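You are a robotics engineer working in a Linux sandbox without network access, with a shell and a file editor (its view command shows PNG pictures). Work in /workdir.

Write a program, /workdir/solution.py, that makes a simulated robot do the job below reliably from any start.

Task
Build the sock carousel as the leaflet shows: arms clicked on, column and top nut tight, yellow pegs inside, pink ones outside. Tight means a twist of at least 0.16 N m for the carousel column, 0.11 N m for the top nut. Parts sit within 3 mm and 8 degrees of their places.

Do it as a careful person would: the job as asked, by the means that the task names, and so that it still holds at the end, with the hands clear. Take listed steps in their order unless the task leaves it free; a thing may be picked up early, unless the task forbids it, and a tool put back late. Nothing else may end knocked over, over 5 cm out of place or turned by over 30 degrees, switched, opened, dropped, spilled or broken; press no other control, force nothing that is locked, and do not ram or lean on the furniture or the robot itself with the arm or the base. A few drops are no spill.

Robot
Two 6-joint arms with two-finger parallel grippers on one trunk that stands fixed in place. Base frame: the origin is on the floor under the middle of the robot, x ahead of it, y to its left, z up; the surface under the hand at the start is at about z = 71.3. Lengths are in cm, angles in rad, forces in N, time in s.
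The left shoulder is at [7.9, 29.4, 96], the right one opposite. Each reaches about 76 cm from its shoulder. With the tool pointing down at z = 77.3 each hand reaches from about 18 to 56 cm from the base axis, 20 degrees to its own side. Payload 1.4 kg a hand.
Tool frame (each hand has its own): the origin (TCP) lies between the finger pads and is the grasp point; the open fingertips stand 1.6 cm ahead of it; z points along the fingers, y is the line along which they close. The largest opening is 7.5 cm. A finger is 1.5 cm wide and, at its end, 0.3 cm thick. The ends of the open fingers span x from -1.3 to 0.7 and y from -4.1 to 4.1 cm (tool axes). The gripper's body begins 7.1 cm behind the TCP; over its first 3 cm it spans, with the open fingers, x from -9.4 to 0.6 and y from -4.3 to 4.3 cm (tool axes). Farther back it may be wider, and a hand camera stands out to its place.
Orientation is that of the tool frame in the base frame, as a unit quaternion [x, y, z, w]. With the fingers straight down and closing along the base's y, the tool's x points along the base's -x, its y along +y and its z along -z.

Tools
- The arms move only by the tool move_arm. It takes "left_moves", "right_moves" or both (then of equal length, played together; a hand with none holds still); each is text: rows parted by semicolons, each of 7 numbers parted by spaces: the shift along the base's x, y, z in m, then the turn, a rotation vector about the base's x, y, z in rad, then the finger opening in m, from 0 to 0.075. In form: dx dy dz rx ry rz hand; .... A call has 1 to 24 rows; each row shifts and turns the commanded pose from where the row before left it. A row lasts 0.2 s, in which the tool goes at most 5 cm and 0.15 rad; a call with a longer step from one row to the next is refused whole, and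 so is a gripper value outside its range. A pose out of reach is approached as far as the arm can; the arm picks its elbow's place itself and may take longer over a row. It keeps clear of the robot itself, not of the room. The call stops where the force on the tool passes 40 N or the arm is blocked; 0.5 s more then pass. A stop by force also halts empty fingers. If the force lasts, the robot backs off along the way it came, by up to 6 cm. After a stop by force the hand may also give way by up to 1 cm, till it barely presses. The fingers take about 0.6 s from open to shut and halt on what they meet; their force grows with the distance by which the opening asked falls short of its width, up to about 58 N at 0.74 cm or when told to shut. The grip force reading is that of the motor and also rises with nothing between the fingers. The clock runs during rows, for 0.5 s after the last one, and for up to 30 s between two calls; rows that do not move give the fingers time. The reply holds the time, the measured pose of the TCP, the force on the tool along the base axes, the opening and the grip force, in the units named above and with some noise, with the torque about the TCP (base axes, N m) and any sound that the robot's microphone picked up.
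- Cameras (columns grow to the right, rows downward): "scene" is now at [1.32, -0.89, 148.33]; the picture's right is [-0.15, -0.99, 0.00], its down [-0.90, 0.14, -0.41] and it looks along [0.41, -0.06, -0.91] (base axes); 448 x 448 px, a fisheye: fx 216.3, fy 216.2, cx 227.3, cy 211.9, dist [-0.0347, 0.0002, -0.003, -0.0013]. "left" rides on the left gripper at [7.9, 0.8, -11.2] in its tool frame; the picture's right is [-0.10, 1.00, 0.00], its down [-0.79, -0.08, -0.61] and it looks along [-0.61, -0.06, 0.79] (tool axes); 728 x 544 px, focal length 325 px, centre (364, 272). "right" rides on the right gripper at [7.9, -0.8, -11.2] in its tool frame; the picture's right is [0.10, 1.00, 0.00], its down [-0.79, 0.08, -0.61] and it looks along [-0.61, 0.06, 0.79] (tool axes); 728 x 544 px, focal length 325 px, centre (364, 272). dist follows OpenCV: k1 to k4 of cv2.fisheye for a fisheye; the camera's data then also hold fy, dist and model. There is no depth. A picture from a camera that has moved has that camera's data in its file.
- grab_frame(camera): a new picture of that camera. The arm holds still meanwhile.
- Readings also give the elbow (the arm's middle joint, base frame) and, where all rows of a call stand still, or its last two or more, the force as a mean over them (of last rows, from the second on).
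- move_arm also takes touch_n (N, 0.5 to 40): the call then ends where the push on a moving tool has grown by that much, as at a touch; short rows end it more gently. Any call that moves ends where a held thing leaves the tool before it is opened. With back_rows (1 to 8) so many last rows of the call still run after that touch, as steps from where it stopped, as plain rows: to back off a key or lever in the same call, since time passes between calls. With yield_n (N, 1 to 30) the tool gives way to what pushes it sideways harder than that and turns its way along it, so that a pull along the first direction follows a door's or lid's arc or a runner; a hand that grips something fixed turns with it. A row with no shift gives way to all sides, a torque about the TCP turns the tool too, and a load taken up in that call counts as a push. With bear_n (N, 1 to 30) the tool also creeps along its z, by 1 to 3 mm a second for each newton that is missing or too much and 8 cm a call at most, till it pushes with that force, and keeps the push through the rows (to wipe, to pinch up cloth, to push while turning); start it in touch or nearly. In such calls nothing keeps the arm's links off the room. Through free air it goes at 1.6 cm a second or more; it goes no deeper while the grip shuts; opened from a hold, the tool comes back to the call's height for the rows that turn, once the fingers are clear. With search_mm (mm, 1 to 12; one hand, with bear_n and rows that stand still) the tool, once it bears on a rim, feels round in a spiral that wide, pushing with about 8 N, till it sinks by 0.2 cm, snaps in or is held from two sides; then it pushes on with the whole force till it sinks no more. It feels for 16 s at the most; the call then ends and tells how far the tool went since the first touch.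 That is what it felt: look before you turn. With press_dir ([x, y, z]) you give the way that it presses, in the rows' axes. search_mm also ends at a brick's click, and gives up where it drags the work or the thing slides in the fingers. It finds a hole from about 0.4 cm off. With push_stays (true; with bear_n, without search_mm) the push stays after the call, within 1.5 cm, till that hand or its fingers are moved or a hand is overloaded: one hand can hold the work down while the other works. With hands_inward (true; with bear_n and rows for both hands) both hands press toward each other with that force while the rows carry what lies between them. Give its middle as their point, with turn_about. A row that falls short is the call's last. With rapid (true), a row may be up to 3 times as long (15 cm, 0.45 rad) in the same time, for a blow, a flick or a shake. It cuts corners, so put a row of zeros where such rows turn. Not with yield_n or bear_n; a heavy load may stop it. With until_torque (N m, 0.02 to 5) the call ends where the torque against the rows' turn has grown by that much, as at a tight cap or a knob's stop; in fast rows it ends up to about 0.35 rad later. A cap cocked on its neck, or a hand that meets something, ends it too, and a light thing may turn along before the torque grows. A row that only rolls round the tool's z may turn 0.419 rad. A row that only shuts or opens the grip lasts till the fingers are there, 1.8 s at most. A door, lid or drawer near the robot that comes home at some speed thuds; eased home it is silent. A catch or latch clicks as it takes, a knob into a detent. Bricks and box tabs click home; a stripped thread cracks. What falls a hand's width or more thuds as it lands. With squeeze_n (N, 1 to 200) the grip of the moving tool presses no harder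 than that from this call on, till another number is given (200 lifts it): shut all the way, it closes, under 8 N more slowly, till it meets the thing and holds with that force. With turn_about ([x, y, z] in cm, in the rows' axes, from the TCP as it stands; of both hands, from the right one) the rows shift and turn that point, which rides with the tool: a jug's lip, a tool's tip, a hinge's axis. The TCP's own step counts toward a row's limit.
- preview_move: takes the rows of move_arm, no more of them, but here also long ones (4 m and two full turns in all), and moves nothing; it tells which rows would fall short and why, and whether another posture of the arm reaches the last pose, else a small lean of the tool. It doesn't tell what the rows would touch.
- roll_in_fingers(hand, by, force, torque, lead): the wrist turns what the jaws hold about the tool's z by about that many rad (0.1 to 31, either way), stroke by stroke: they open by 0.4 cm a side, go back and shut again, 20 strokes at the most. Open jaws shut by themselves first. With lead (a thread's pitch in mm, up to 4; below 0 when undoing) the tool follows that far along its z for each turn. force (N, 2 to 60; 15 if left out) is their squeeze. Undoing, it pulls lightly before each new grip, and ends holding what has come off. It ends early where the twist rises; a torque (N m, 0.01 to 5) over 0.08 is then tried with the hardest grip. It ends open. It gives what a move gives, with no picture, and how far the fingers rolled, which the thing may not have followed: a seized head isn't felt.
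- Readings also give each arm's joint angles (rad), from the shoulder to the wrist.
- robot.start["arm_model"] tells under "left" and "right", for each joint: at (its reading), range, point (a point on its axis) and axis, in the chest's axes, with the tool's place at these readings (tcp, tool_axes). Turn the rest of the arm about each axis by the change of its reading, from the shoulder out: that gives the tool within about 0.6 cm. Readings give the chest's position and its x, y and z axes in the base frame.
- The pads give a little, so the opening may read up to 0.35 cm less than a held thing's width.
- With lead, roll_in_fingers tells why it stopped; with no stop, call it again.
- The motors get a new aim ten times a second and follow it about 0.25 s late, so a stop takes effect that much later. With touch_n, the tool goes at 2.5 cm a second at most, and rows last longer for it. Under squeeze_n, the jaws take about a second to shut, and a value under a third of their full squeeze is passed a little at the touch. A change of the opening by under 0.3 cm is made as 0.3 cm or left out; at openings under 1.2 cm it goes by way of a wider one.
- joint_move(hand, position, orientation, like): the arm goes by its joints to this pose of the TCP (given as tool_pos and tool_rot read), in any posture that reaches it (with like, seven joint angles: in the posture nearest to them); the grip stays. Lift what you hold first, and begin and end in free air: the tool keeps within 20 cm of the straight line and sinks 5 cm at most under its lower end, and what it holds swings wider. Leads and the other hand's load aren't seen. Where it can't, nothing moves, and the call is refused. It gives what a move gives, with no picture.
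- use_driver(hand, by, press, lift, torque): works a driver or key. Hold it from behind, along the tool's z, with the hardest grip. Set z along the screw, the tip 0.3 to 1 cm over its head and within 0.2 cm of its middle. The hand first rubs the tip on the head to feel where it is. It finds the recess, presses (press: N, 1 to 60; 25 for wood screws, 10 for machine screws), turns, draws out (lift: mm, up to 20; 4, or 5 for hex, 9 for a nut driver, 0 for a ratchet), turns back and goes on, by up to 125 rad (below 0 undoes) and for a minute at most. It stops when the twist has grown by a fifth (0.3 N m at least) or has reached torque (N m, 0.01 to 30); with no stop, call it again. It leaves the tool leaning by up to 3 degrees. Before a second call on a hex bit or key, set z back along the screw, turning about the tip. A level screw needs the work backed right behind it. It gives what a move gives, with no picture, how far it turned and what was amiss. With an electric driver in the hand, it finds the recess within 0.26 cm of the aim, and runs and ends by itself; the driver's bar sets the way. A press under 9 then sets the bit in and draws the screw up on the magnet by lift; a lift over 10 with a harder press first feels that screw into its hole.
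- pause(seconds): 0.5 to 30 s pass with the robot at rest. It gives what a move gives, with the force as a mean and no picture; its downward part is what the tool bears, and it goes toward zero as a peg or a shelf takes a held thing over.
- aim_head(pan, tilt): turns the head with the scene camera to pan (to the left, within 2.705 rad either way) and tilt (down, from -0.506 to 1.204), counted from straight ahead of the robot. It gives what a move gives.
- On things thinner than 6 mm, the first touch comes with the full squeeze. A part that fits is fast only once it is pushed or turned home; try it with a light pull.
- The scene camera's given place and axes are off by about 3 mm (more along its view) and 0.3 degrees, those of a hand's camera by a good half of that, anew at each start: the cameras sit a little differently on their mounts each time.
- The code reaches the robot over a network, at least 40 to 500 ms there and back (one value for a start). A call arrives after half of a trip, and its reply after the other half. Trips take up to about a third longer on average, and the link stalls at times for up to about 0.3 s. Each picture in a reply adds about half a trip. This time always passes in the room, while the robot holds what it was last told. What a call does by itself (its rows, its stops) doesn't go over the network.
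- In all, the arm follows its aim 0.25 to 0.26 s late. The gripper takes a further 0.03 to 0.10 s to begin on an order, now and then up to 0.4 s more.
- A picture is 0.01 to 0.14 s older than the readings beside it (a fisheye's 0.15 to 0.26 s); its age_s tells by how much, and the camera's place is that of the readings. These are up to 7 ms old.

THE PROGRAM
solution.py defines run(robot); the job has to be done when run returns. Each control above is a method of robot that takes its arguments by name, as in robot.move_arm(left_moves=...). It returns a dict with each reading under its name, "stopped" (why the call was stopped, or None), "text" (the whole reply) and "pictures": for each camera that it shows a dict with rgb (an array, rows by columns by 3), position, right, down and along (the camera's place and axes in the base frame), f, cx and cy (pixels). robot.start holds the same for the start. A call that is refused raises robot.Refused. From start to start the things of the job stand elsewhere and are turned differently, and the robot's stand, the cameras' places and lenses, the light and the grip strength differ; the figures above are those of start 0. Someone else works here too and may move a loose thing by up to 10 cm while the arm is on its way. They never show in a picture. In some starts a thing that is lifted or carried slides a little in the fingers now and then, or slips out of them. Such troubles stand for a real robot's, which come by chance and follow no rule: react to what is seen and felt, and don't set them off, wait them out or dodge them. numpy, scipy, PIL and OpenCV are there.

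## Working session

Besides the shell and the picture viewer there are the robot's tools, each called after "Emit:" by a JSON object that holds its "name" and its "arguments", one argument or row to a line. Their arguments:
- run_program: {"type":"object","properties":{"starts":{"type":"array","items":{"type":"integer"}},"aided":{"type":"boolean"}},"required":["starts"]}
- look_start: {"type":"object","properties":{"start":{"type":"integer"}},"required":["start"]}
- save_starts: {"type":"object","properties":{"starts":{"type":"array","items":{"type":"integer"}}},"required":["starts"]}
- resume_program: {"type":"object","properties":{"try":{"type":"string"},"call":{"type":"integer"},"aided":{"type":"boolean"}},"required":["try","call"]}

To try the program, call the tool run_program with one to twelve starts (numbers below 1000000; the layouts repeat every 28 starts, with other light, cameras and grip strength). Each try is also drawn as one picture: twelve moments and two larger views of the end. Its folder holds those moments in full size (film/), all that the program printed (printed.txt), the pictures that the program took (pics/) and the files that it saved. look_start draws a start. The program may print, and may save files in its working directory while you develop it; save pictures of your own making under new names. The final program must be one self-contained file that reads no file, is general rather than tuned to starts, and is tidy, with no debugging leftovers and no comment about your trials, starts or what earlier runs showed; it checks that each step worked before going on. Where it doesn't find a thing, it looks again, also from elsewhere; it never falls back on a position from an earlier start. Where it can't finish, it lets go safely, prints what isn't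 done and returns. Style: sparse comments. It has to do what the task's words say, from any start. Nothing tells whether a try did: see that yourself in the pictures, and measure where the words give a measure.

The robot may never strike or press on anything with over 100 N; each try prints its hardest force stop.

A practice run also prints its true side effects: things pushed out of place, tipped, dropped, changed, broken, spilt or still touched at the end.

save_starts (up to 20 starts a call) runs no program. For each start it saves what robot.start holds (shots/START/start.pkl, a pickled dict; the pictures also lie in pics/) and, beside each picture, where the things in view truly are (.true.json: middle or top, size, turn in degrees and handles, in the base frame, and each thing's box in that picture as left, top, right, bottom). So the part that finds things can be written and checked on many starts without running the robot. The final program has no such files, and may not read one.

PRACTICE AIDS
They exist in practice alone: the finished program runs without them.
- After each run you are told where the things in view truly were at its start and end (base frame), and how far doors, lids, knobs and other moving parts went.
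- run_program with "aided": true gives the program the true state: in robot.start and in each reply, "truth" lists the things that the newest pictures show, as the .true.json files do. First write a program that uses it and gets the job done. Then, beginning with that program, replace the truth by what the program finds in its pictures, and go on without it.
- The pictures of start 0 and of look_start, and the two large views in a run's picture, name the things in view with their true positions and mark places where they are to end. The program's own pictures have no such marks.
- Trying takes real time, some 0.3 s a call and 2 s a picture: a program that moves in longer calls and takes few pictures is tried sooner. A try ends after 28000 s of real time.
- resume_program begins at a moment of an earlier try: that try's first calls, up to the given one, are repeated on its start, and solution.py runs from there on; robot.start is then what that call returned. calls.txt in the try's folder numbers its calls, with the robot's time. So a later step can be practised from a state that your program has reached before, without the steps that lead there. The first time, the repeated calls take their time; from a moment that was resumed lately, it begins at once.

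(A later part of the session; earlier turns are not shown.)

```bash
cd /workdir && wc -l dev/src/*.py && sed -n 1,420p dev/src/h_build.py
```

```text
   106 dev/src/a_geom.py
   180 dev/src/b_shapes.py
   452 dev/src/c_vision.py
   324 dev/src/d_arm.py
   217 dev/src/e_space.py
   215 dev/src/f_hand.py
   342 dev/src/g_job.py
   777 dev/src/h_build.py
  2613 total


# ---------------------------------------------------------------- the carousel

HUB_SEAT, NUT_SEAT = FOOT_TOP + COLLAR_TOP, FOOT_TOP + SPINDLE_TOP
ARM_SLOTS = about(Z, yaws(4, 2 * PI)) @ pose([PIN_RADIUS - PIN_HOLE, 0, HUB_TOP])
SAG = 0.065


@dataclass
class Fitting:
    """slots: where the parts of a kind belong, on the foot or on the hub. lip: the part's point that leads in.
    entry: its way from the first touch to the seat. weights: how much each miss counts then. rest: where it is let go."""
    slots: np.ndarray
    lip: tuple
    entry: float
    weights: np.ndarray
    rest: float = 0.0

    @property
    def hover(self):
        return self.entry - self.rest + 1.8


def tolerating(*slack, on_pin=False):
    """A pin that is pushed sideways turns with the hub, so such a miss also counts as a turn."""
    weights = np.diag(1 / np.array(slack))
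    weights[5, 1] = -on_pin * weights[5, 5] / PIN_RADIUS
    return weights


ROUND = tolerating(0.08, 0.08, 0.3, 0.04, 0.04, 1)
SQUARE = tolerating(0.07, 0.3, 0.15, 0.05, 0.05, 0.025, on_pin=True)
FITTINGS = {COLUMN: Fitting(pose([FOOT_TOP * Z]), (0, 0, 0), STUD_TOP - FOOT_TOP, ROUND, 0.4),
            HUB: Fitting(pose([HUB_SEAT * Z]), (0, 0, 0), COLUMN_TOP - COLLAR_TOP, ROUND),
            ARM: Fitting(ARM_SLOTS, (PIN_HOLE, 0, 0), PIN_TOP - HUB_TOP,
                         tolerating(0.055, 0.07, 0.3, 0.04, 0.04, 0.045, on_pin=True)),
            NUT: Fitting(pose([NUT_SEAT * Z]), (0, 0, 0), COLUMN_TOP - SPINDLE_TOP, ROUND, 0.6),
            **{kind: Fitting(ARM_SLOTS @ pose([PEG_HOLES[colour], 0, ARM_TOP - PEG_NECK]), (0, 0, 0), PEG_NECK,
                             tolerating(0.15, 0.04, 0.3, 0.05, 0.06, 0.06)) for colour, kind in PEGS.items()}}
ON_HUB = (ARM, *PEGS.values())


def find_arm(picture, guess, hole):
    """Fits an arm of the carousel that may lie a good way from guess."""
    def best(frames, count):
        return sorted(frames, key=lambda frame: -agreement(picture, ARM.shape, frame, 3))[:count]
    trials = best([guess @ pose([hole, 0.16 * across, 0], 0.04 * turn * Z) @ pose(-hole * X)
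                   for across, turn in product(range(-5, 6), range(-3, 4))], 3)
    trials = [best(trial @ pose(np.outer(np.linspace(-1, 1, 13), X)), 1)[0] for trial in trials]
    prior = stiffness([0.15] * 3 + [0.025] * 3)
    return max((fit([picture], ARM.shape, trial, prior, reaches=(4, 3, 2, 2)) for trial in trials + [guess]),
               key=lambda result: result.met)


class Carousel:
    """What has been built. filled lists kinds with their slots' numbers. The hub spins and rocks on its spindle, and
    each arm keeps the skew with which it has clicked on."""

    def __init__(self, place):
        self.frame, self.filled, self.unchecked = pose([*place[:2], TABLE]), [], []
        self.spun, self.skews, self.lost = np.eye(4), np.zeros(4), False
        self.update()

    def update(self):
        self.stem, self.rotor = Shape().add(FOOT.shape, UPRIGHT), Shape().add(DISC, UPRIGHT).add(PINS, UPRIGHT)
        for kind, index in self.filled:
            if kind in (COLUMN, ARM, NUT):
                (self.rotor if kind is ARM else self.stem).add(kind.shape, self.seat(kind, index))

    def add(self, kind, index):
        self.filled.append((kind, index))
        self.unchecked.append((kind, index))
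        self.update()

    def remove(self, kind, index):
        self.filled.remove((kind, index))
        self.skews[index] *= kind is not ARM
        self.update()

    def count(self, kind):
        return (kind is FOOT) + sum(other is kind for other, _ in self.filled)

    @property
    def hub(self):
        return self.frame @ pose(HUB_SEAT * Z) @ self.spun

    def seat(self, kind, index):
        pin = ARM_SLOTS[index] @ pose(PIN_HOLE * X)
        return pin @ about(Z, self.skews[index] * (kind in ON_HUB)) @ inverse(pin) @ FITTINGS[kind].slots[index]

    def slot(self, kind, index):
        return (self.hub if kind in ON_HUB else self.frame) @ self.seat(kind, index)

    def pegs(self):
        return [(kind.shape, self.slot(kind, index)) for kind, index in self.filled if kind in PEGS.values()]

    def pieces(self):
        return [(FOOT.shape, self.frame)] + [(kind.shape, self.slot(kind, index)) for kind, index in self.filled]

    def bodies(self):
        return [(self.stem, self.frame)] + [(self.rotor, self.hub)] * self.count(HUB) + self.pegs()

    def rockings(self):
        """The hub as it was, level, and sagging to its heavy side."""
        level = about(Z, heading(self.spun[:3, 0]))
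        heavy = sum((ARM_SLOTS[index, :3, 0] for kind, index in self.filled if kind is ARM), np.zeros(3))
        sagging = level @ pose(1.6 * SAG * Z, SAG * np.cross(Z, unit(heavy)))
        return [self.spun, level] + [sagging] * bool(length(heavy) > 0.5) if self.count(ARM) else [level]

    def fit_stem(self, picture, frame):
        prior = stiffness([0.4, 0.4, 0.12, 0.006, 0.006, 0.01])
        others = [(shape, frame @ inverse(self.frame) @ place) for shape, place in self.bodies()[1:]]
        return fit([picture.covered(others, 0.15)], self.stem, frame, prior, reaches=(8, 6, 4, 3, 2, 2))

    def locate(self, picture, turn=0.0):
        """Finds the foot, and the hub, which may have spun by turn; gives the foot's pose as this picture has it."""
        stem = self.fit_stem(picture, self.frame)
        if stem.met < 0.5 and stem.count > 40:
            stem = max(stem, self.fit_stem(picture, snap(picture, FOOT, self.frame, 3)), key=lambda result: result.met)
            if stem.met < 0.35:
                self.lost = True
                raise Trouble('the carousel is not where it was')
        elif stem.met < 0.5:
            stem.frame = self.frame
        LAST[:] = stem, None
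        self.frame = pose([*stem.frame[:2, 3], TABLE])
        if not self.count(HUB):
            return stem.frame
        seat, scene = stem.frame @ pose(HUB_SEAT * Z), picture.covered([(self.stem, stem.frame)], -0.02)
        turns = np.arange(-int(turn / 0.025), int(turn / 0.025) + 1) * 0.025
        trials = [(agreement(scene, self.rotor, seat @ about(Z, angle) @ rocking, 3) - 0.05 * min(abs(angle), 0.5),
                   seat @ about(Z, angle) @ rocking) for rocking in self.rockings()[:3 if turn else 1] for angle in turns]
        scene = scene.covered([(shape, seat @ self.spun @ inverse(self.hub) @ frame) for shape, frame in self.pegs()]
                              * (turn < 0.3), 0.1)
        prior = stiffness([0.1, 0.1, 0.1, *[0.03 if self.count(ARM) else 0.003] * 2, 0.04 if turn else 0.012])
        rotor = max((fit([scene], self.rotor, frame, prior, nudge(frame, np.r_[seat[:3, 3] - frame[:3, 3], 0, 0, 0]),
                         (4, 3, 2, 2)) for _, frame in sorted(trials, key=lambda trial: -trial[0])[:4]),
                    key=lambda result: result.met)
        self.spun = inverse(seat) @ rotor.frame
        LAST[1] = rotor
        return stem.frame

    def seen_slot(self, picture, foot, kind, index):
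        """A slot's pose in a picture that has the foot there. A peg's is taken from its own arm."""
        drift = foot @ inverse(self.frame)
        if kind not in PEGS.values():
            return drift @ self.slot(kind, index)
        scene = picture.covered([(self.stem, foot)] + [(shape, drift @ frame) for shape, frame in self.pegs()], 0.1)
        arm = find_arm(scene, drift @ self.slot(ARM, index), PEG_HOLES[kind.colour])
        trace('   arm', arm.met, arm.count, gap(arm.frame, drift @ self.slot(ARM, index)))
        LAST[2:] = [arm]
        if arm.met < 0.4:
            raise Trouble('the arm for the %s is not to be made out' % kind.name)
        return arm.frame @ inverse(self.seat(ARM, index)) @ self.seat(kind, index)

    def sight(self, picture, kind, index, turn=0.0):
        return self.seen_slot(picture, self.locate(picture, turn), kind, index)

    def inspect(self, picture, foot, kind, index):
        """How far above its seat a fitted part stands: inf if it is missing, nan if this picture cannot tell."""
        try:
            seat, lip = self.seen_slot(picture, foot, kind, index), FITTINGS[kind].lip
        except Trouble:
            return np.nan
        others = [(entry[0].shape, foot @ inverse(self.frame) @ self.slot(*entry)) for entry in self.filled if entry != (kind, index)]
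        scene = picture.covered([(FOOT.shape, foot)] + others, -0.02).tinted(kind.colour)
        trials = shifted(seat, np.outer(np.arange(0, FITTINGS[kind].entry, 0.15), Z))
        start = max(trials, key=lambda frame: agreement(scene, kind.shape, frame, 3))
        result = fit([scene], kind.shape, start, stiffness([0.06, 0.06, 0.2, 0.02, 0.02, 0.02]), reaches=(4, 3, 2, 2))
        points = carry(result.frame, 0.8 * cloud(kind.shape, 0.4) + 0.2 * kind.shape.middle)
        shown = scene.shows(points)
        colour = picture.masks[kind.colour][picture.index(points[shown])].sum() / (shown.sum() + 1)
        height = point(result.frame - seat, lip)[2]
        trace('inspect', kind.name, index, height, 'met', result.met, result.count, 'colour', colour, shown.mean())
        if shown.mean() < 0.2 or result.count < 20:
            return np.nan
        return height if result.met > 0.4 and colour > 0.3 else np.inf if colour < 0.3 else np.nan


LAST = []


# ---------------------------------------------------------------- building

def regard_load(hand, picture):
    """Finds how the part sits in the fingers; it can slide and swivel between the pads."""
    load, pads = hand.load, hand.here @ pose(0.7 * Z)
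    shape, scene, last = load.kind.shape, picture.tinted(load.kind.colour), hand.here @ load.seat

    def fit_from(start, centre):
        arm = lever(pads[:3, 3] - centre[:3, 3])
        prior = arm.T @ stiffness([0.2, 0.06, 0.15, 0.02, 0.06, 0.02], pads[:3, :3]) @ arm
        return fit([scene], shape, start, prior, centre, (7, 5, 4, 3, 2, 2))
    result = fit_from(last, hand.here @ load.taken)
    if result.met < 0.7:
        slips = [pads @ pose([0.3 * x, 0, 0.3 * z], 0.1 * turn * Y) @ inverse(pads) @ last
                 for x, z, turn in product(range(-3, 4), repeat=3)]
        slips.sort(key=lambda frame: -agreement(scene, shape, frame, 4))
        other = max((fit_from(slip, slip) for slip in slips[:5]), key=lambda option: option.met)
        if other.met > result.met + 0.1:
            result, load.taken = other, inverse(hand.here) @ other.frame
    load.seat = inverse(hand.here) @ result.frame
    trace('   held', result.met, result.count, load.seat[:3, 3])
    return result.met


class Hunch:
    """Guesses at how far a slot truly lies from where it is seen. A picture tells least along its line of sight."""
    GRID = np.array(list(product(np.linspace(-3, 3, 25), *[np.linspace(-3, 3, 7)] * 2)))

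    def __init__(self, sight, weights):
        self.errors = self.GRID @ [0.2 * sight, 0.045 * X, 0.045 * Y] - 0.04 * sight
        self.odds, self.weights = (1 + self.GRID ** 2 / 6).prod(1) ** -3.5, weights

    def chance(self, misses):
        return np.exp(-length(misses @ self.weights) ** 2 / 2)

    def best(self):
        shares = self.chance(self.errors[:, None] - self.errors) * self.odds
        return np.average(self.errors, 0, shares[shares.sum(1).argmax()])

    def landed(self, seen):
        """The load has come down on the rim, or on its bevel, and is seen this far from the rim's middle."""
        misses = seen - self.errors
        heights = misses[:, 2] + 0.1 * self.chance(misses / 2)
        self.odds *= (1 - 0.8 * self.chance(misses)) * (0.05 + np.exp(-(heights / 0.08) ** 2 / 2))


SWEEP = 1.8


@dataclass
class Thread:
    """knob: the height at which the part is turned; twist: the reading at which it is tight, joint friction included."""
    knob: float
    strokes: int
    twist: float


THREADS = {COLUMN: Thread(7.5, 7, 0.42), NUT: Thread(2.2, 12, 0.36)}


def cheapest(moves):
    return min((move.cost for move in moves), default=np.inf)


class Builder(Workplace):
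    def confirm(self, picture, part, guess, planned, slack):
        """The motion that takes the part from planned to where this picture has it, near guess."""
        kind, corners = part.kind, carry(part.frame, part.kind.shape.corners)
        others = [(other.kind.shape, guess @ inverse(kind.like(part.frame, guess)) @ other.frame)
                  for other in self.map.parts if other is not part and length(other.middle - part.middle) < 15
                  and other.kind.shape.hides(carry(inverse(other.frame), corners), point(inverse(other.frame), picture.eye)).any()]
        scene = picture.covered(others, 0.05)
        sighting = judge(scene, kind, guess, 0, 0.2)
        if sighting.fit.met < 0.65:
            sighting = max(sighting, judge(scene, kind, snap(scene, kind, guess, 1.5), 0, 0.2), key=lambda one: one.fit.met)
        seen, inside = coverage(scene, kind, sighting.fit.frame)[:2]
        frame = shifted(sighting.frame, point(sighting.fit.frame - sighting.frame, kind.shape.middle))
        trace('confirm', kind.name, sighting.fit.met, sighting.fit.count, inside, seen, gap(frame, planned), gap(frame, sighting.frame)[:3])
        if part not in self.map.parts or sighting.fit.met < 0.45 or sighting.fit.met + inside < 1.05:
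            if part in self.map.parts and others and seen < 0.35 and part.looks > 2:
                return kind.like(guess, planned) @ inverse(planned)
            part.merit *= 0.8 if inside > 0.2 else 0.5
        elif self.map.agrees(replace(part, frame=frame), planned, slack):
            return kind.like(frame, planned) @ inverse(planned)
        else:
            self.map.put(kind, shifted(sighting.frame, (part.rest - sighting.frame)[2, 3] * Z), 0.6, part)
        raise Trouble('the %s is not where it was' % kind.name)

    def approach(self, move, way, opening):
        """Comes to within way of a grip and looks at the part again; gives the motion that mends the plan."""
        hand, part, planned = move.hand, move.part, move.part.frame
        self.travel(hand, hand.joints_for(shifted(move.source @ move.grip.frames[0], way)), opening)
        picture = self.scan(hand)
        picture.camera, guess = hand.here @ hand.lens(), part.frame
        for seen, relative, _ in picture.view.notes:
            if seen is part:
                guess = shifted(guess, point(picture.camera @ relative - guess, part.kind.shape.middle))
        return self.confirm(picture, part, guess, planned, 1.3)

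    def pick(self, move):
        hand, part, grip, width = move.hand, move.part, move.grip.frames[0], move.grip.widths[0]
        planned, tool = part.frame, move.source @ grip
        motion = self.approach(move, -6 * tool[:3, 2], width + 1.9)
        hand.settle(motion @ tool @ pose(-2.4 * Z), 0.3, 3)
        tool = self.confirm(hand.look(), part, motion @ planned, motion @ planned, 0.5) @ motion @ tool
        if not hand.slide(tool, 0.8):
            raise Trouble('something is in the way of the %s' % part.kind.name)
        hand.settle(tool, 0.3, 3)
        trace('pick miss', gap(tool, hand.here))
        if length(gap(tool, hand.here)[:3]) > 0.7:
            raise Trouble('the fingers do not get round the %s' % part.kind.name)
        hand.stay(1, 0, squeeze_n=200)
        self.map.parts.remove(part)
        step = gap(inverse(hand.here) @ tool, UPRIGHT) * [1, 0, 1, 0, 1, 0]
        seat = pose(step[:3], step[3:]) @ inverse(grip)
        hand.load = Load(part.kind, seat, seat, width, move)
        hand.check_load()
        hand.slide(shifted(hand.here, 4 * Z))
        hand.check_load()

    def drag(self, move):
        hand, part, handle = move.hand, move.part, move.handle
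        tool = self.approach(move, 4 * Z, 0.0) @ move.source @ move.grip.frames[0]
        hand.settle(shifted(tool, 1.3 * Z), 0.25, 3)
        hand.slide(tool, 0.4, push=0.8 * handle.push)
        start = hand.here
        trace('drag from', gap(start, tool), hand.force, near(hand.robot, part.kind.name, part.middle, 8))
        hand.slide(shifted(tool, move.way / handle.share), 0.6, push=handle.push)
        self.map.put(part.kind, shifted(part.frame, handle.share * (hand.here - start)[:3, 3] * (X + Y)), 0.55, part)
        trace('drag to', gap(hand.here, tool), hand.force, move.way)
        hand.slide(shifted(hand.here, 4 * Z), 0.8)
        self.scan(hand)
        trace('dragged', near(hand.robot, part.kind.name, part.middle, 8))

    def let_go(self, hand, way):
        hand.stay(2, hand.load.width + 1.2)
        hand.load = None
        hand.slide(shifted(hand.here, 1.5 * unit(way)), 0.8)
        hand.slide(shifted(hand.here, way - 1.5 * unit(way)))

    def set_down(self, hand, target):
        """Puts the load on the table, as nearly at target as the way it sits in the fingers allows."""
        load = hand.load

        def best_tool():
            exact, planned = target @ inverse(load.seat), target @ load.move.grip.frames[0]
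            tools = nudge(exact, np.outer(np.linspace(0, 1, 8), gap(planned, exact)))
            fits = hand.reaches(tools) & hand.reaches(shifted(tools, 3 * Z))
            chosen = tools[fits.argmax() if fits.any() else -1]
            return shifted(chosen, (carry(exact, load.points)[:, 2].min() - carry(chosen, load.points)[:, 2].min()) * Z)
        self.travel(hand, hand.joints_for(shifted(best_tool(), 3 * Z)))
        hand.check_load()
        regard_load(hand, hand.look())
        tool = best_tool()
        hand.settle(shifted(tool, 0.7 * Z), 0.15, 3)
        hand.slide(shifted(tool, -0.15 * Z), 0.4)
        self.map.put(load.kind, shifted(target, (hand.here @ load.seat - target)[:3, 3] * (X + Y)), 0.7)
        self.let_go(hand, -6 * hand.here[:3, 2] if hand.here[2, 2] > -0.54 else 5 * Z)
        self.scan(hand)

    def aim_load(self, hand, index, turn, free=True):
        """Looks at the carousel, and at the load while that hangs free; gives the pose of the load's slot."""
        hand.check_load()
        picture, kind = hand.look(), hand.load.kind
        if free and regard_load(hand, picture) < 0.5:
            raise Trouble('the %s is not held as it should be' % kind.name)
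        held = hand.here @ hand.load.seat
        picture.cover(kind.shape, held, 0.1)
        slot = kind.like(self.carousel.sight(picture, kind, index, turn), held)
        debug(hand, picture, held, slot)
        return slot

    def line_up(self, hand, index, offset):
        """Brings the load's lip to just above the rim of its slot, offset from where that is seen; gives this rim."""
        kind, fitting = hand.load.kind, FITTINGS[hand.load.kind]
        for look in range(4):
            rim = shifted(self.aim_load(hand, index, 0.2 * (look == 0)), fitting.entry * Z + offset) @ pose(fitting.lip)
            tip = hand.load.seat @ pose(fitting.lip)
            if not hand.reaches(shifted(rim, np.outer([1, fitting.rest - fitting.entry], Z)) @ inverse(tip)).all():
                raise Trouble('the %s is held too much askew' % kind.name)
            aim = tip, rim, 0.45, fitting.weights
            miss = length(hand.miss(*aim)[0])
            trace('   miss', hand.miss(*aim)[0])
            if look and miss < 0.8 + 0.25 * look:
                break
            if miss > 4:
                hand.settle(shifted(rim, 0.55 * Z) @ inverse(tip), 0.3, 2)
            hand.trim(*aim)
        if length(hand.miss(*aim)[0]) > 4:
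            raise Trouble('the %s does not come in line' % kind.name)
        return rim

    def enter(self, hand, index):
        """Dips the load past the rim of its slot, and learns from each landing on the rim; gives the slot's pose."""
        load, fitting = hand.load, FITTINGS[hand.load.kind]
        sight = unit(hand.here[:3] @ (load.seat @ pose(fitting.lip) - hand.lens())[:, 3])
        hunch = Hunch(sight, self.carousel.slot(load.kind, index)[:3, :2] @ fitting.weights[:2, :2])
        for _ in range(10):
            error = hunch.best()
            rim, tip = self.line_up(hand, index, error), load.seat @ pose(fitting.lip)
            hand.dip(tip, (hand.here @ tip - rim)[2, 3] + 0.85)
            trace('dip', (rim - hand.here @ tip)[2, 3], hand.force, near(hand.robot, load.kind.name.split()[-1], rim[:3, 3], 5))
            slot = self.aim_load(hand, index, 0.1, False)
            seen = (hand.here @ tip - slot @ pose(fitting.lip))[:3, 3] - fitting.entry * Z
            trace('sunk', -seen[2], error, seen)
            if min((error - seen)[2], (rim - hand.here @ tip)[2, 3]) > 0.3:
                return shifted(slot, error)
            hunch.landed(seen)
            hand.slide(shifted(hand.here, 0.8 * Z), 0.5)
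        raise Trouble('the %s does not go in' % load.kind.name)

    def square(self, hand, index, slot):
        """Turns an arm on its pin until it points straight out, since it stays as it clicks on."""
        lip = pose(FITTINGS[ARM].lip)
        tip = hand.load.seat @ lip
        for _ in range(4):
            aim = tip, nudge(hand.here @ tip, gap(slot @ lip, hand.here @ tip) * [0, 0, 0, 1, 1, 1]), 0, SQUARE
            trace('square', hand.miss(*aim)[0], hand.force)
            if abs(hand.miss(*aim)[0][5]) < 1:
                break
            hand.trim(*aim, tries=2)
            slot = self.aim_load(hand, index, 0.1, False)
        return slot

    @staticmethod
    def click(hand, tool):
        """Presses harder and harder until the snap is heard."""
        joints = np.tile(hand.joints_for(tool), (2, 1))
        for push in (6, 12, 17, 22, 27, 32):
            if 'snap' in hand.heard or not hand.follow(joints, push):
                break
            trace('push', push, hand.force, hand.heard)
        hand.relax()
        return 'snap' in hand.heard

    def press(self, hand, tool):
        """Pushes a peg down through its tight hole, little harder than it needs and slanting toward the foot."""
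```

```bash
cd /workdir && sed -n 420,777p dev/src/h_build.py
```

```text
        """Pushes a peg down through its tight hole, little harder than it needs and slanting toward the foot."""
        way, push = 0.02 * (self.carousel.frame - tool)[:3, 3] * (X + Y) - Z, 6
        for _ in range(16):
            before = (hand.here - tool)[2, 3]
            hand.slide(shifted(tool, max(before - 1, -1) * Z), 0.5, push=push, way=way)
            after = (hand.here - tool)[2, 3]
            trace('press', push, after, hand.force, near(hand.robot, 'peg', tool[:3, 3], 2), tr(hand.robot, 'column'))
            if before - after < 0.25:
                if after < 0.05 * (push - 6) or push > 16:
                    break
                push += 3
        hand.relax()
        return after

    def mount(self, move):
        hand, kind, index = move.hand, move.part.kind, move.index
        fitting, carousel = FITTINGS[kind], self.carousel
        self.travel(hand, hand.joints_for(shifted(move.target, fitting.hover * Z) @ inverse(hand.load.seat)))
        hand.heard = ''
        slot = self.enter(hand, index)
        tool = shifted(slot, fitting.rest * Z) @ inverse(hand.load.seat)
        if kind is ARM:
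            left = (self.square(hand, index, slot) - hand.here @ hand.load.seat) @ [*fitting.lip, 1]
            if not self.click(hand, shifted(hand.here, left[2] * Z)):
                raise Trouble('the arm does not click')
            carousel.skews[index] = -gap(self.aim_load(hand, index, 0.1, False), hand.here @ hand.load.seat)[5]
            trace('skew', carousel.skews * 57.3)
        elif kind not in PEGS.values():
            hand.slide(tool, 0.6, push=2)
        elif self.press(hand, tool) > fitting.entry - 1.5:
            raise Trouble('the %s has stuck' % kind.name)
        trace('seated', gap(hand.here, tool), hand.force, near(hand.robot, kind.name.split()[-1], slot[:3, 3], 3))
        self.let_go(hand, 4.5 * Z)
        carousel.add(kind, index)
        self.check(hand, PI / 4 if kind is HUB else 0.4)

    def check(self, hand=None, turn=0.4):
        """Makes sure that the unchecked parts sit home, looking again from elsewhere where a picture leaves doubt."""
        carousel = self.carousel
        heights = {entry: [] for entry in carousel.unchecked}
        for look in range(6):
            if look or not hand:
                hand = self.face_carousel(carousel.unchecked)
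            picture = hand.look()
            foot = carousel.locate(picture, turn)
            debug(hand, picture)
            for kind, index in list(carousel.unchecked):
                limit = 0.2 + (FITTINGS[kind].rest + 0.3) * (kind in THREADS and kind not in self.tight)
                height, seen = carousel.inspect(picture, foot, kind, index), heights[kind, index]
                seen += [height] * (not np.isnan(height))
                if height < limit:
                    carousel.unchecked.remove((kind, index))
                elif len(seen) > 1 and min(seen[-2:]) == np.inf:
                    carousel.unchecked.remove((kind, index))
                    carousel.remove(kind, index)
                    self.tight.discard(kind)
                    raise Trouble('the %s has not stayed in its place' % kind.name)
                elif len(seen) > 1 and max(seen[-2:]) < np.inf:
                    self.push_home(kind, index, seen[-1])
                    seen.clear()
                    break
            if not carousel.unchecked:
                return
        print('Not seen to sit home:', ', '.join(kind.name for kind, _ in carousel.unchecked))
        carousel.unchecked = []

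    def face_carousel(self, entries):
        """Takes a hand to where its camera sees these parts from the side."""
        spots = np.array([point(self.carousel.slot(kind, index), kind.shape.middle + Z) for kind, index in entries])
        options = []
        for hand in self.hands:
            joints, shows = self.viewpoints(hand, spots, np.ones(len(spots)), 300)
            sights = spots.mean(0) - hand.camera(joints, 0.0, hand.errors)[:, :3, 3]
            scores = shows.sum(1) - 0.1 * length(sights) - 2 * np.abs(unit(sights)[:, 2] + 0.65)
            options += [(score, hand, stop) for score, stop in zip(scores, joints)]
        _, hand, joints = max(options, key=lambda option: option[0] + 0.7 * self.random.random())
        self.travel(hand, joints)
        return hand

    def push_home(self, kind, index, height):
        """Presses a part that stands proud with the shut fingertips."""
        if kind in THREADS:
            self.tight.discard(kind)
            return
        top = pose({HUB: (1.0, 0, HUB_TOP), ARM: (PIN_HOLE + 1.2, 0, ARM_TOP)}.get(kind, (0, 0, PEG_TOP)))
        spots = shifted(self.carousel.slot(kind, index) @ top, (height + 1.2) * Z) @ about(Z, yaws(24, 2 * PI))
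        heights, options = self.heights(), []
        for hand in self.hands:
            costs, frames = self.access(hand, spots, TOUCHES, heights, False)
            options += zip(costs + 4 * TOUCHES.costs, [hand] * len(costs), frames @ TOUCHES.frames)
        cost, hand, tool = min(options, key=lambda option: option[0])
        if not np.isfinite(cost):
            raise Trouble('no hand can press the %s home' % kind.name)
        self.travel(hand, hand.joints_for(shifted(tool, 3 * Z)), 0.0)
        tool = shifted(tool, (self.aim_at(hand, kind, index, 0.2) @ top - spots[0])[:3, 3])
        hand.settle(shifted(tool, (height + 0.8) * Z), 0.15, 3)
        hand.heard = ''
        (self.click if kind is ARM else self.press)(hand, tool)
        hand.slide(shifted(hand.here, 4 * Z))

    def screw(self, kind):
        """Turns the part down stroke by stroke, and tightens it once it stops."""
        carousel, thread, opening = self.carousel, THREADS[kind], GRIPS[kind].widths[0] + 2.7
        hand = min(self.hands, key=lambda other: length(other.shoulder[:3, 3] - carousel.frame[:3, 3]))
        knob = FITTINGS[kind].slots[0] @ pose(thread.knob * Z)
        facing = heading(carousel.frame[:3, 3] - hand.shoulder[:3, 3])

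        def come_over():
            self.travel(hand, hand.joints_for(tool_pose(point(carousel.frame @ knob, 5 * Z), facing, 0, -SWEEP)), opening)
            picture = hand.look()
            tool = tool_pose((carousel.locate(picture, PI / 4) @ knob)[:3, 3], facing)
            debug(hand, picture)
            hand.settle(shifted(tool, 2.5 * Z) @ about(Z, -SWEEP), 0.2, 2)
            return tool
        tool = come_over()
        for count in range(thread.strokes + 10):
            level = shifted(tool, (0.1 + FITTINGS[kind].rest * max(0, 1 - count / thread.strokes)) * Z)
            if self.stroke(hand, level, opening, kind):
                continue
            hand.slide(shifted(hand.here, 4 * Z))
            tool = come_over()
            if self.tighten(hand, tool, opening, thread.twist):
                self.tight.add(kind)
                hand.slide(shifted(hand.here, 5 * Z))
                return
        raise Trouble('the %s does not get tight' % kind.name)

    @staticmethod
    def stroke(hand, tool, opening, kind):
        """Half a turn with a light grip; tells whether the part ran freely."""
        hand.slide(tool @ about(Z, -SWEEP))
        hand.stay(1, 0, squeeze_n=22)
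        if hand.width < GRIPS[kind].widths[0] - 0.9:
            hand.stay(1, opening)
            raise Trouble('there is nothing to turn')
        rolls = np.linspace(-SWEEP, SWEEP, 15)[1:]
        free = hand.follow(hand.joints_for(tool @ about(Z, rolls)), 2, rapid=True, until_torque=0.11) and hand.torque[2] < 0.2
        trace('stroke', free, hand.joints[5], hand.torque, hand.force, hand.width, (hand.here - tool)[:3, 3], (hand.reply['stopped'] or '')[:70],
              tr(hand.robot, kind.name.split()[-1])[-1:])
        hand.stay(1, opening)
        if free:
            hand.follow(hand.joints_for(tool @ about(Z, rolls[::-1] - 0.25)), rapid=True)
        return free

    @staticmethod
    def tighten(hand, tool, opening, twist):
        """Winds the wrist up little by little with a firm grip, leaning on the part; tells whether it bore the twist."""
        start = tool @ about(Z, -SWEEP)
        hand.slide(start)
        hand.settle(start, 0.2, 2)
        hand.stay(1, 0, squeeze_n=200)
        start, tight = hand.here, False
        for roll in np.arange(0, 0.5, 0.015):
            hand.follow(hand.joints_for(start @ about(Z, [roll, roll])), 8)
            trace('tighten', roll, hand.joints[5], hand.torque, hand.force, tr(hand.robot, 'column', 'nut', 'foot'), hand.heard)
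            tight = hand.torque[2] > twist
            if tight or roll > 0.15 and hand.torque[2] < 0.17:
                break
        hand.follow(np.tile(hand.joints, (2, 1)) - 0.01 * np.eye(6)[5])
        hand.stay(2, opening)
        return tight

    def add(self, kind):
        if not self.search(kind, 1, 12):
            raise Trouble('the %s is not to be seen' % kind.name)
        move = (not self.carousel.count(ARM) and self.rescue()) or self.choose(kind)
        for again in (True, True, False):
            if move.spin:
                trace('spin', move.spin)
                self.turn_hub(move.spin)
                move = self.choose(kind, again)
        self.carry_out(move)

    def carry_out(self, move):
        trace('move', move.part.kind.name, move.cost, move.hand.name, move.grip.leans, move.grip.costs, move.grip.widths, move.index, move.part.middle)
        if not move.grip.widths[0]:
            return self.drag(move)
        self.pick(move)
        if move.index is None:
            self.set_down(move.hand, move.target)
        else:
            self.mount(move)

    def put_back(self, hand):
        """Sets the load down where that is easiest, be it where it came from."""
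        load, heights, options = hand.load, self.heights(), []
        stages = list(self.stages(load.kind, load.move.source, heights))
        for frame in [load.move.source] * (not load.move.part.perched) + list(self.random.permutation(stages)[:80]):
            cost, target = self.access(hand, variants(load.kind, frame), load.move.grip, heights, False)
            if np.isfinite(cost[0]) and heights.clearance(carry(frame, cloud(load.kind.shape, 0.8)) + 0.2 * Z) >= 0.3:
                options.append((2 * cost[0] + 0.2 * self.remoteness(frame[:3, 3]) - 2 * frame[2, 2], target[0]))
        if not options:
            raise Trouble('no room to put the %s down' % load.kind.name)
        self.set_down(hand, min(options, key=lambda option: option[0])[1])

    def recover(self):
        """Empties the hands, lifts them clear and takes stock."""
        for hand in self.hands:
            kind, low = hand.load and hand.load.kind, self.heights().clearance(carry(hand.here, hand.points())) < 2
            if kind and not hand.holds():
                hand.stay(2, max(hand.width, hand.load.width) + 1.2)
                hand.load = None
            if low:
                hand.slide(shifted(hand.here, 4 * Z), 0.8)
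            if hand.load:
                self.put_back(hand)
            elif kind:
                self.scan(hand)
                self.search(kind, self.loose(kind), 5)
        if self.carousel and self.carousel.lost:
            self.park(self.hands)
            self.carousel.frame = snap(self.overview(), FOOT, self.carousel.frame, 13)
            self.carousel.lost = False

    def attempt(self, step, *arguments):
        """Tries a step until it goes through."""
        for self.doubt in range(8):
            try:
                if self.doubt:
                    self.recover()
                return step(*arguments)
            except (Trouble, self.robot.Refused) as trouble:
                print('Trying again:', trouble)
                trace('TROUBLE', trouble)
        raise Trouble('too many setbacks')

    def look_round(self):
        self.take_in(self.overview(), 0.3)
        for hand in self.hands:
            self.survey(hand, 8)
        for kind in KINDS[:-1]:
            self.search(kind, kind.count, 4)
        if not self.map.sure(FOOT):
            raise Trouble('the foot is not to be seen')
        foot = self.map.sure(FOOT)[0]
        self.map.parts.remove(foot)
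        self.carousel = Carousel(foot.middle)

    def next_step(self):
        """Does the next thing that the leaflet asks for; tells whether all is built and checked."""
        if not self.carousel:
            return self.look_round()
        if self.carousel.unchecked:
            return self.check()
        for kind in FITTINGS:
            if self.loose(kind):
                return self.add(kind)
            if kind in THREADS and kind not in self.tight:
                return self.screw(kind)
        self.carousel.unchecked = [entry for entry in self.carousel.filled if entry[0] in (NUT, *PEGS.values())]
        self.check()
        return len(self.tight) == len(THREADS)

    def build(self):
        for _ in range(70):
            if self.attempt(self.next_step):
                return self.park(self.hands)
            checkpoint(self)
        raise Trouble('it takes too many steps')

    def give_up(self):
        """Puts down what is held, draws the hands back and tells what is left to do."""
        for step in (self.recover, lambda: self.park(self.hands)):
            try:
                step()
            except (Trouble, self.robot.Refused):
                pass
        left = ['%s (%d)' % (kind.name, self.loose(kind)) for kind in FITTINGS if self.loose(kind)]
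        left += ['tightening the ' + kind.name for kind in THREADS if kind not in self.tight]
        return ', '.join(left) or 'the last check'

    def endings(self, kind, spins):
        """For each hand and grip, the best way to hold a part at a free slot, with the hub spun by one of spins."""
        carousel, grips, best = self.carousel, GRIPS[kind], {}
        free = [index for index in range(kind.count) if (kind, index) not in carousel.filled]
        spun = carousel.spun
        for angle in spins:
            carousel.spun = about(Z, angle) @ spun
            heights = self.heights()
            goals = np.array([variants(kind, shifted(carousel.slot(kind, index), FITTINGS[kind].rest * Z)) for index in free])
            for hand in self.hands:
                costs, targets = self.access(hand, goals.reshape(-1, 4, 4), grips, heights, False, max(4, FITTINGS[kind].hover + 0.4))
                costs += grips.costs + (SPIN + 0.2 * abs(angle)) * bool(angle) + self.doubt * self.random.random(len(costs))
                for k in np.flatnonzero(np.isfinite(costs)):
                    index = free[length(goals[:, 0, :3, 3] - targets[k][:3, 3]).argmin()]
                    if (hand, k) not in best or costs[k] < best[hand, k].cost:
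                        best[hand, k] = Move(costs[k], None, hand, grips[[k]], None, targets[k], index, angle)
        carousel.spun = spun
        return list(best.values())

    def choose(self, kind, may_spin=True):
        """The next move toward fitting a part of this kind: straight, else by a new grip, else by clearing room."""
        may_spin = may_spin and kind in ON_HUB and self.carousel.count(ARM)
        ends = self.endings(kind, wrap(yaws(12, 2 * PI)) if may_spin else [0.0])
        if not ends:
            raise Trouble('no hand can put the %s in its place' % kind.name)
        parts = {part: self.heights(part) for part in self.map.sure(kind)[:self.loose(kind)]}
        moves = [move for part, heights in parts.items() for move in self.direct(part, ends, heights)]
        if cheapest(moves) > DETOUR + 2.5 + self.doubt:
            for part, heights in parts.items():
                def onward(frame):
                    moved = replace(part, frame=frame)
                    costs = [cheapest(self.direct(moved, ends, heights)), FAR + self.remoteness(moved.middle)]
                    if kind in PEGS.values() and not moved.upright:
                        costs += [12 + self.pick_costs(hand, moved, RAISING, heights)[0].min() for hand in self.hands]
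                    return min(costs)
                moves += self.detours(part, onward)
                if cheapest(moves) > 9:
                    moves += self.shifts(part, onward)
        for part in parts:
            if cheapest(moves) >= FAR:
                moves += self.clearings(part)
        if not moves:
            raise Trouble('no hand can take hold of the %s' % kind.name)
        return min(moves, key=lambda move: move.cost)

    def rescue(self):
        """A move for a part that the finished carousel would shut in, if there is one."""
        for part in self.map.parts:
            if part.kind in (NUT, *ON_HUB) and length(part.middle - self.carousel.frame[:3, 3]) < 24:
                outlook = self.outlook(part)
                moves = self.detours(part, outlook) if outlook(part.frame) > 4 else []
                if cheapest(moves) < FAR:
                    return min(moves, key=lambda move: move.cost)
        return None

    def turn_hub(self, angle):
        """Leads an arm round between the open fingers, by as much of angle as a hand can."""
        carousel, heights, options = self.carousel, self.heights(), []
        surroundings = Heights(self.ground)
        turns = carousel.frame @ about(Z, np.linspace(0, angle, 13)) @ inverse(carousel.frame)
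        for hand, (kind, index) in product(self.hands, carousel.filled):
            if kind is ARM:
                frame = carousel.slot(ARM, index)
                for cost, grip in zip(self.access(hand, frame[None], STRADDLES, heights, False)[0] + STRADDLES.costs, STRADDLES.frames):
                    joints = hand.joints_for(shifted(turns[:, None] @ frame @ grip, np.outer([0, 4], Z)))
                    steps = np.cumprod(surroundings.arm_clearance(hand, joints, hand_points(3.5)).min(1) >= 1).sum()
                    options.append((cost - 0.5 * steps, steps, hand, index, grip))
        cost, steps, hand, index, grip = min(options, key=lambda option: option[0])
        if not np.isfinite(cost) or steps < 3:
            raise Trouble('no hand can turn the hub')
        self.travel(hand, hand.joints_for(shifted(carousel.slot(ARM, index) @ grip, 4 * Z)), 3.5)
        tool = self.aim_at(hand, ARM, index, 0.2) @ grip
        hand.settle(shifted(tool, 2.5 * Z), 0.3, 2)
        hand.slide(tool)
        angle *= (steps - 1) / 12
        arc = carousel.frame @ about(Z, np.linspace(0, angle, int(abs(angle) / 0.1) + 2)) @ inverse(carousel.frame) @ tool
        joints = hand.joints_for(arc)
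        hand.follow(joints[np.cumprod(hand.leeway(joints) > -0.02) > 0])
        carousel.spun = about(Z, angle) @ carousel.spun
        hand.slide(shifted(hand.here, 4 * Z))
        self.aim_at(hand, ARM, index, 0.4)

    def aim_at(self, hand, kind, index, turn):
        picture = hand.look()
        slot = self.carousel.sight(picture, kind, index, turn)
        debug(hand, picture)
        return slot
```

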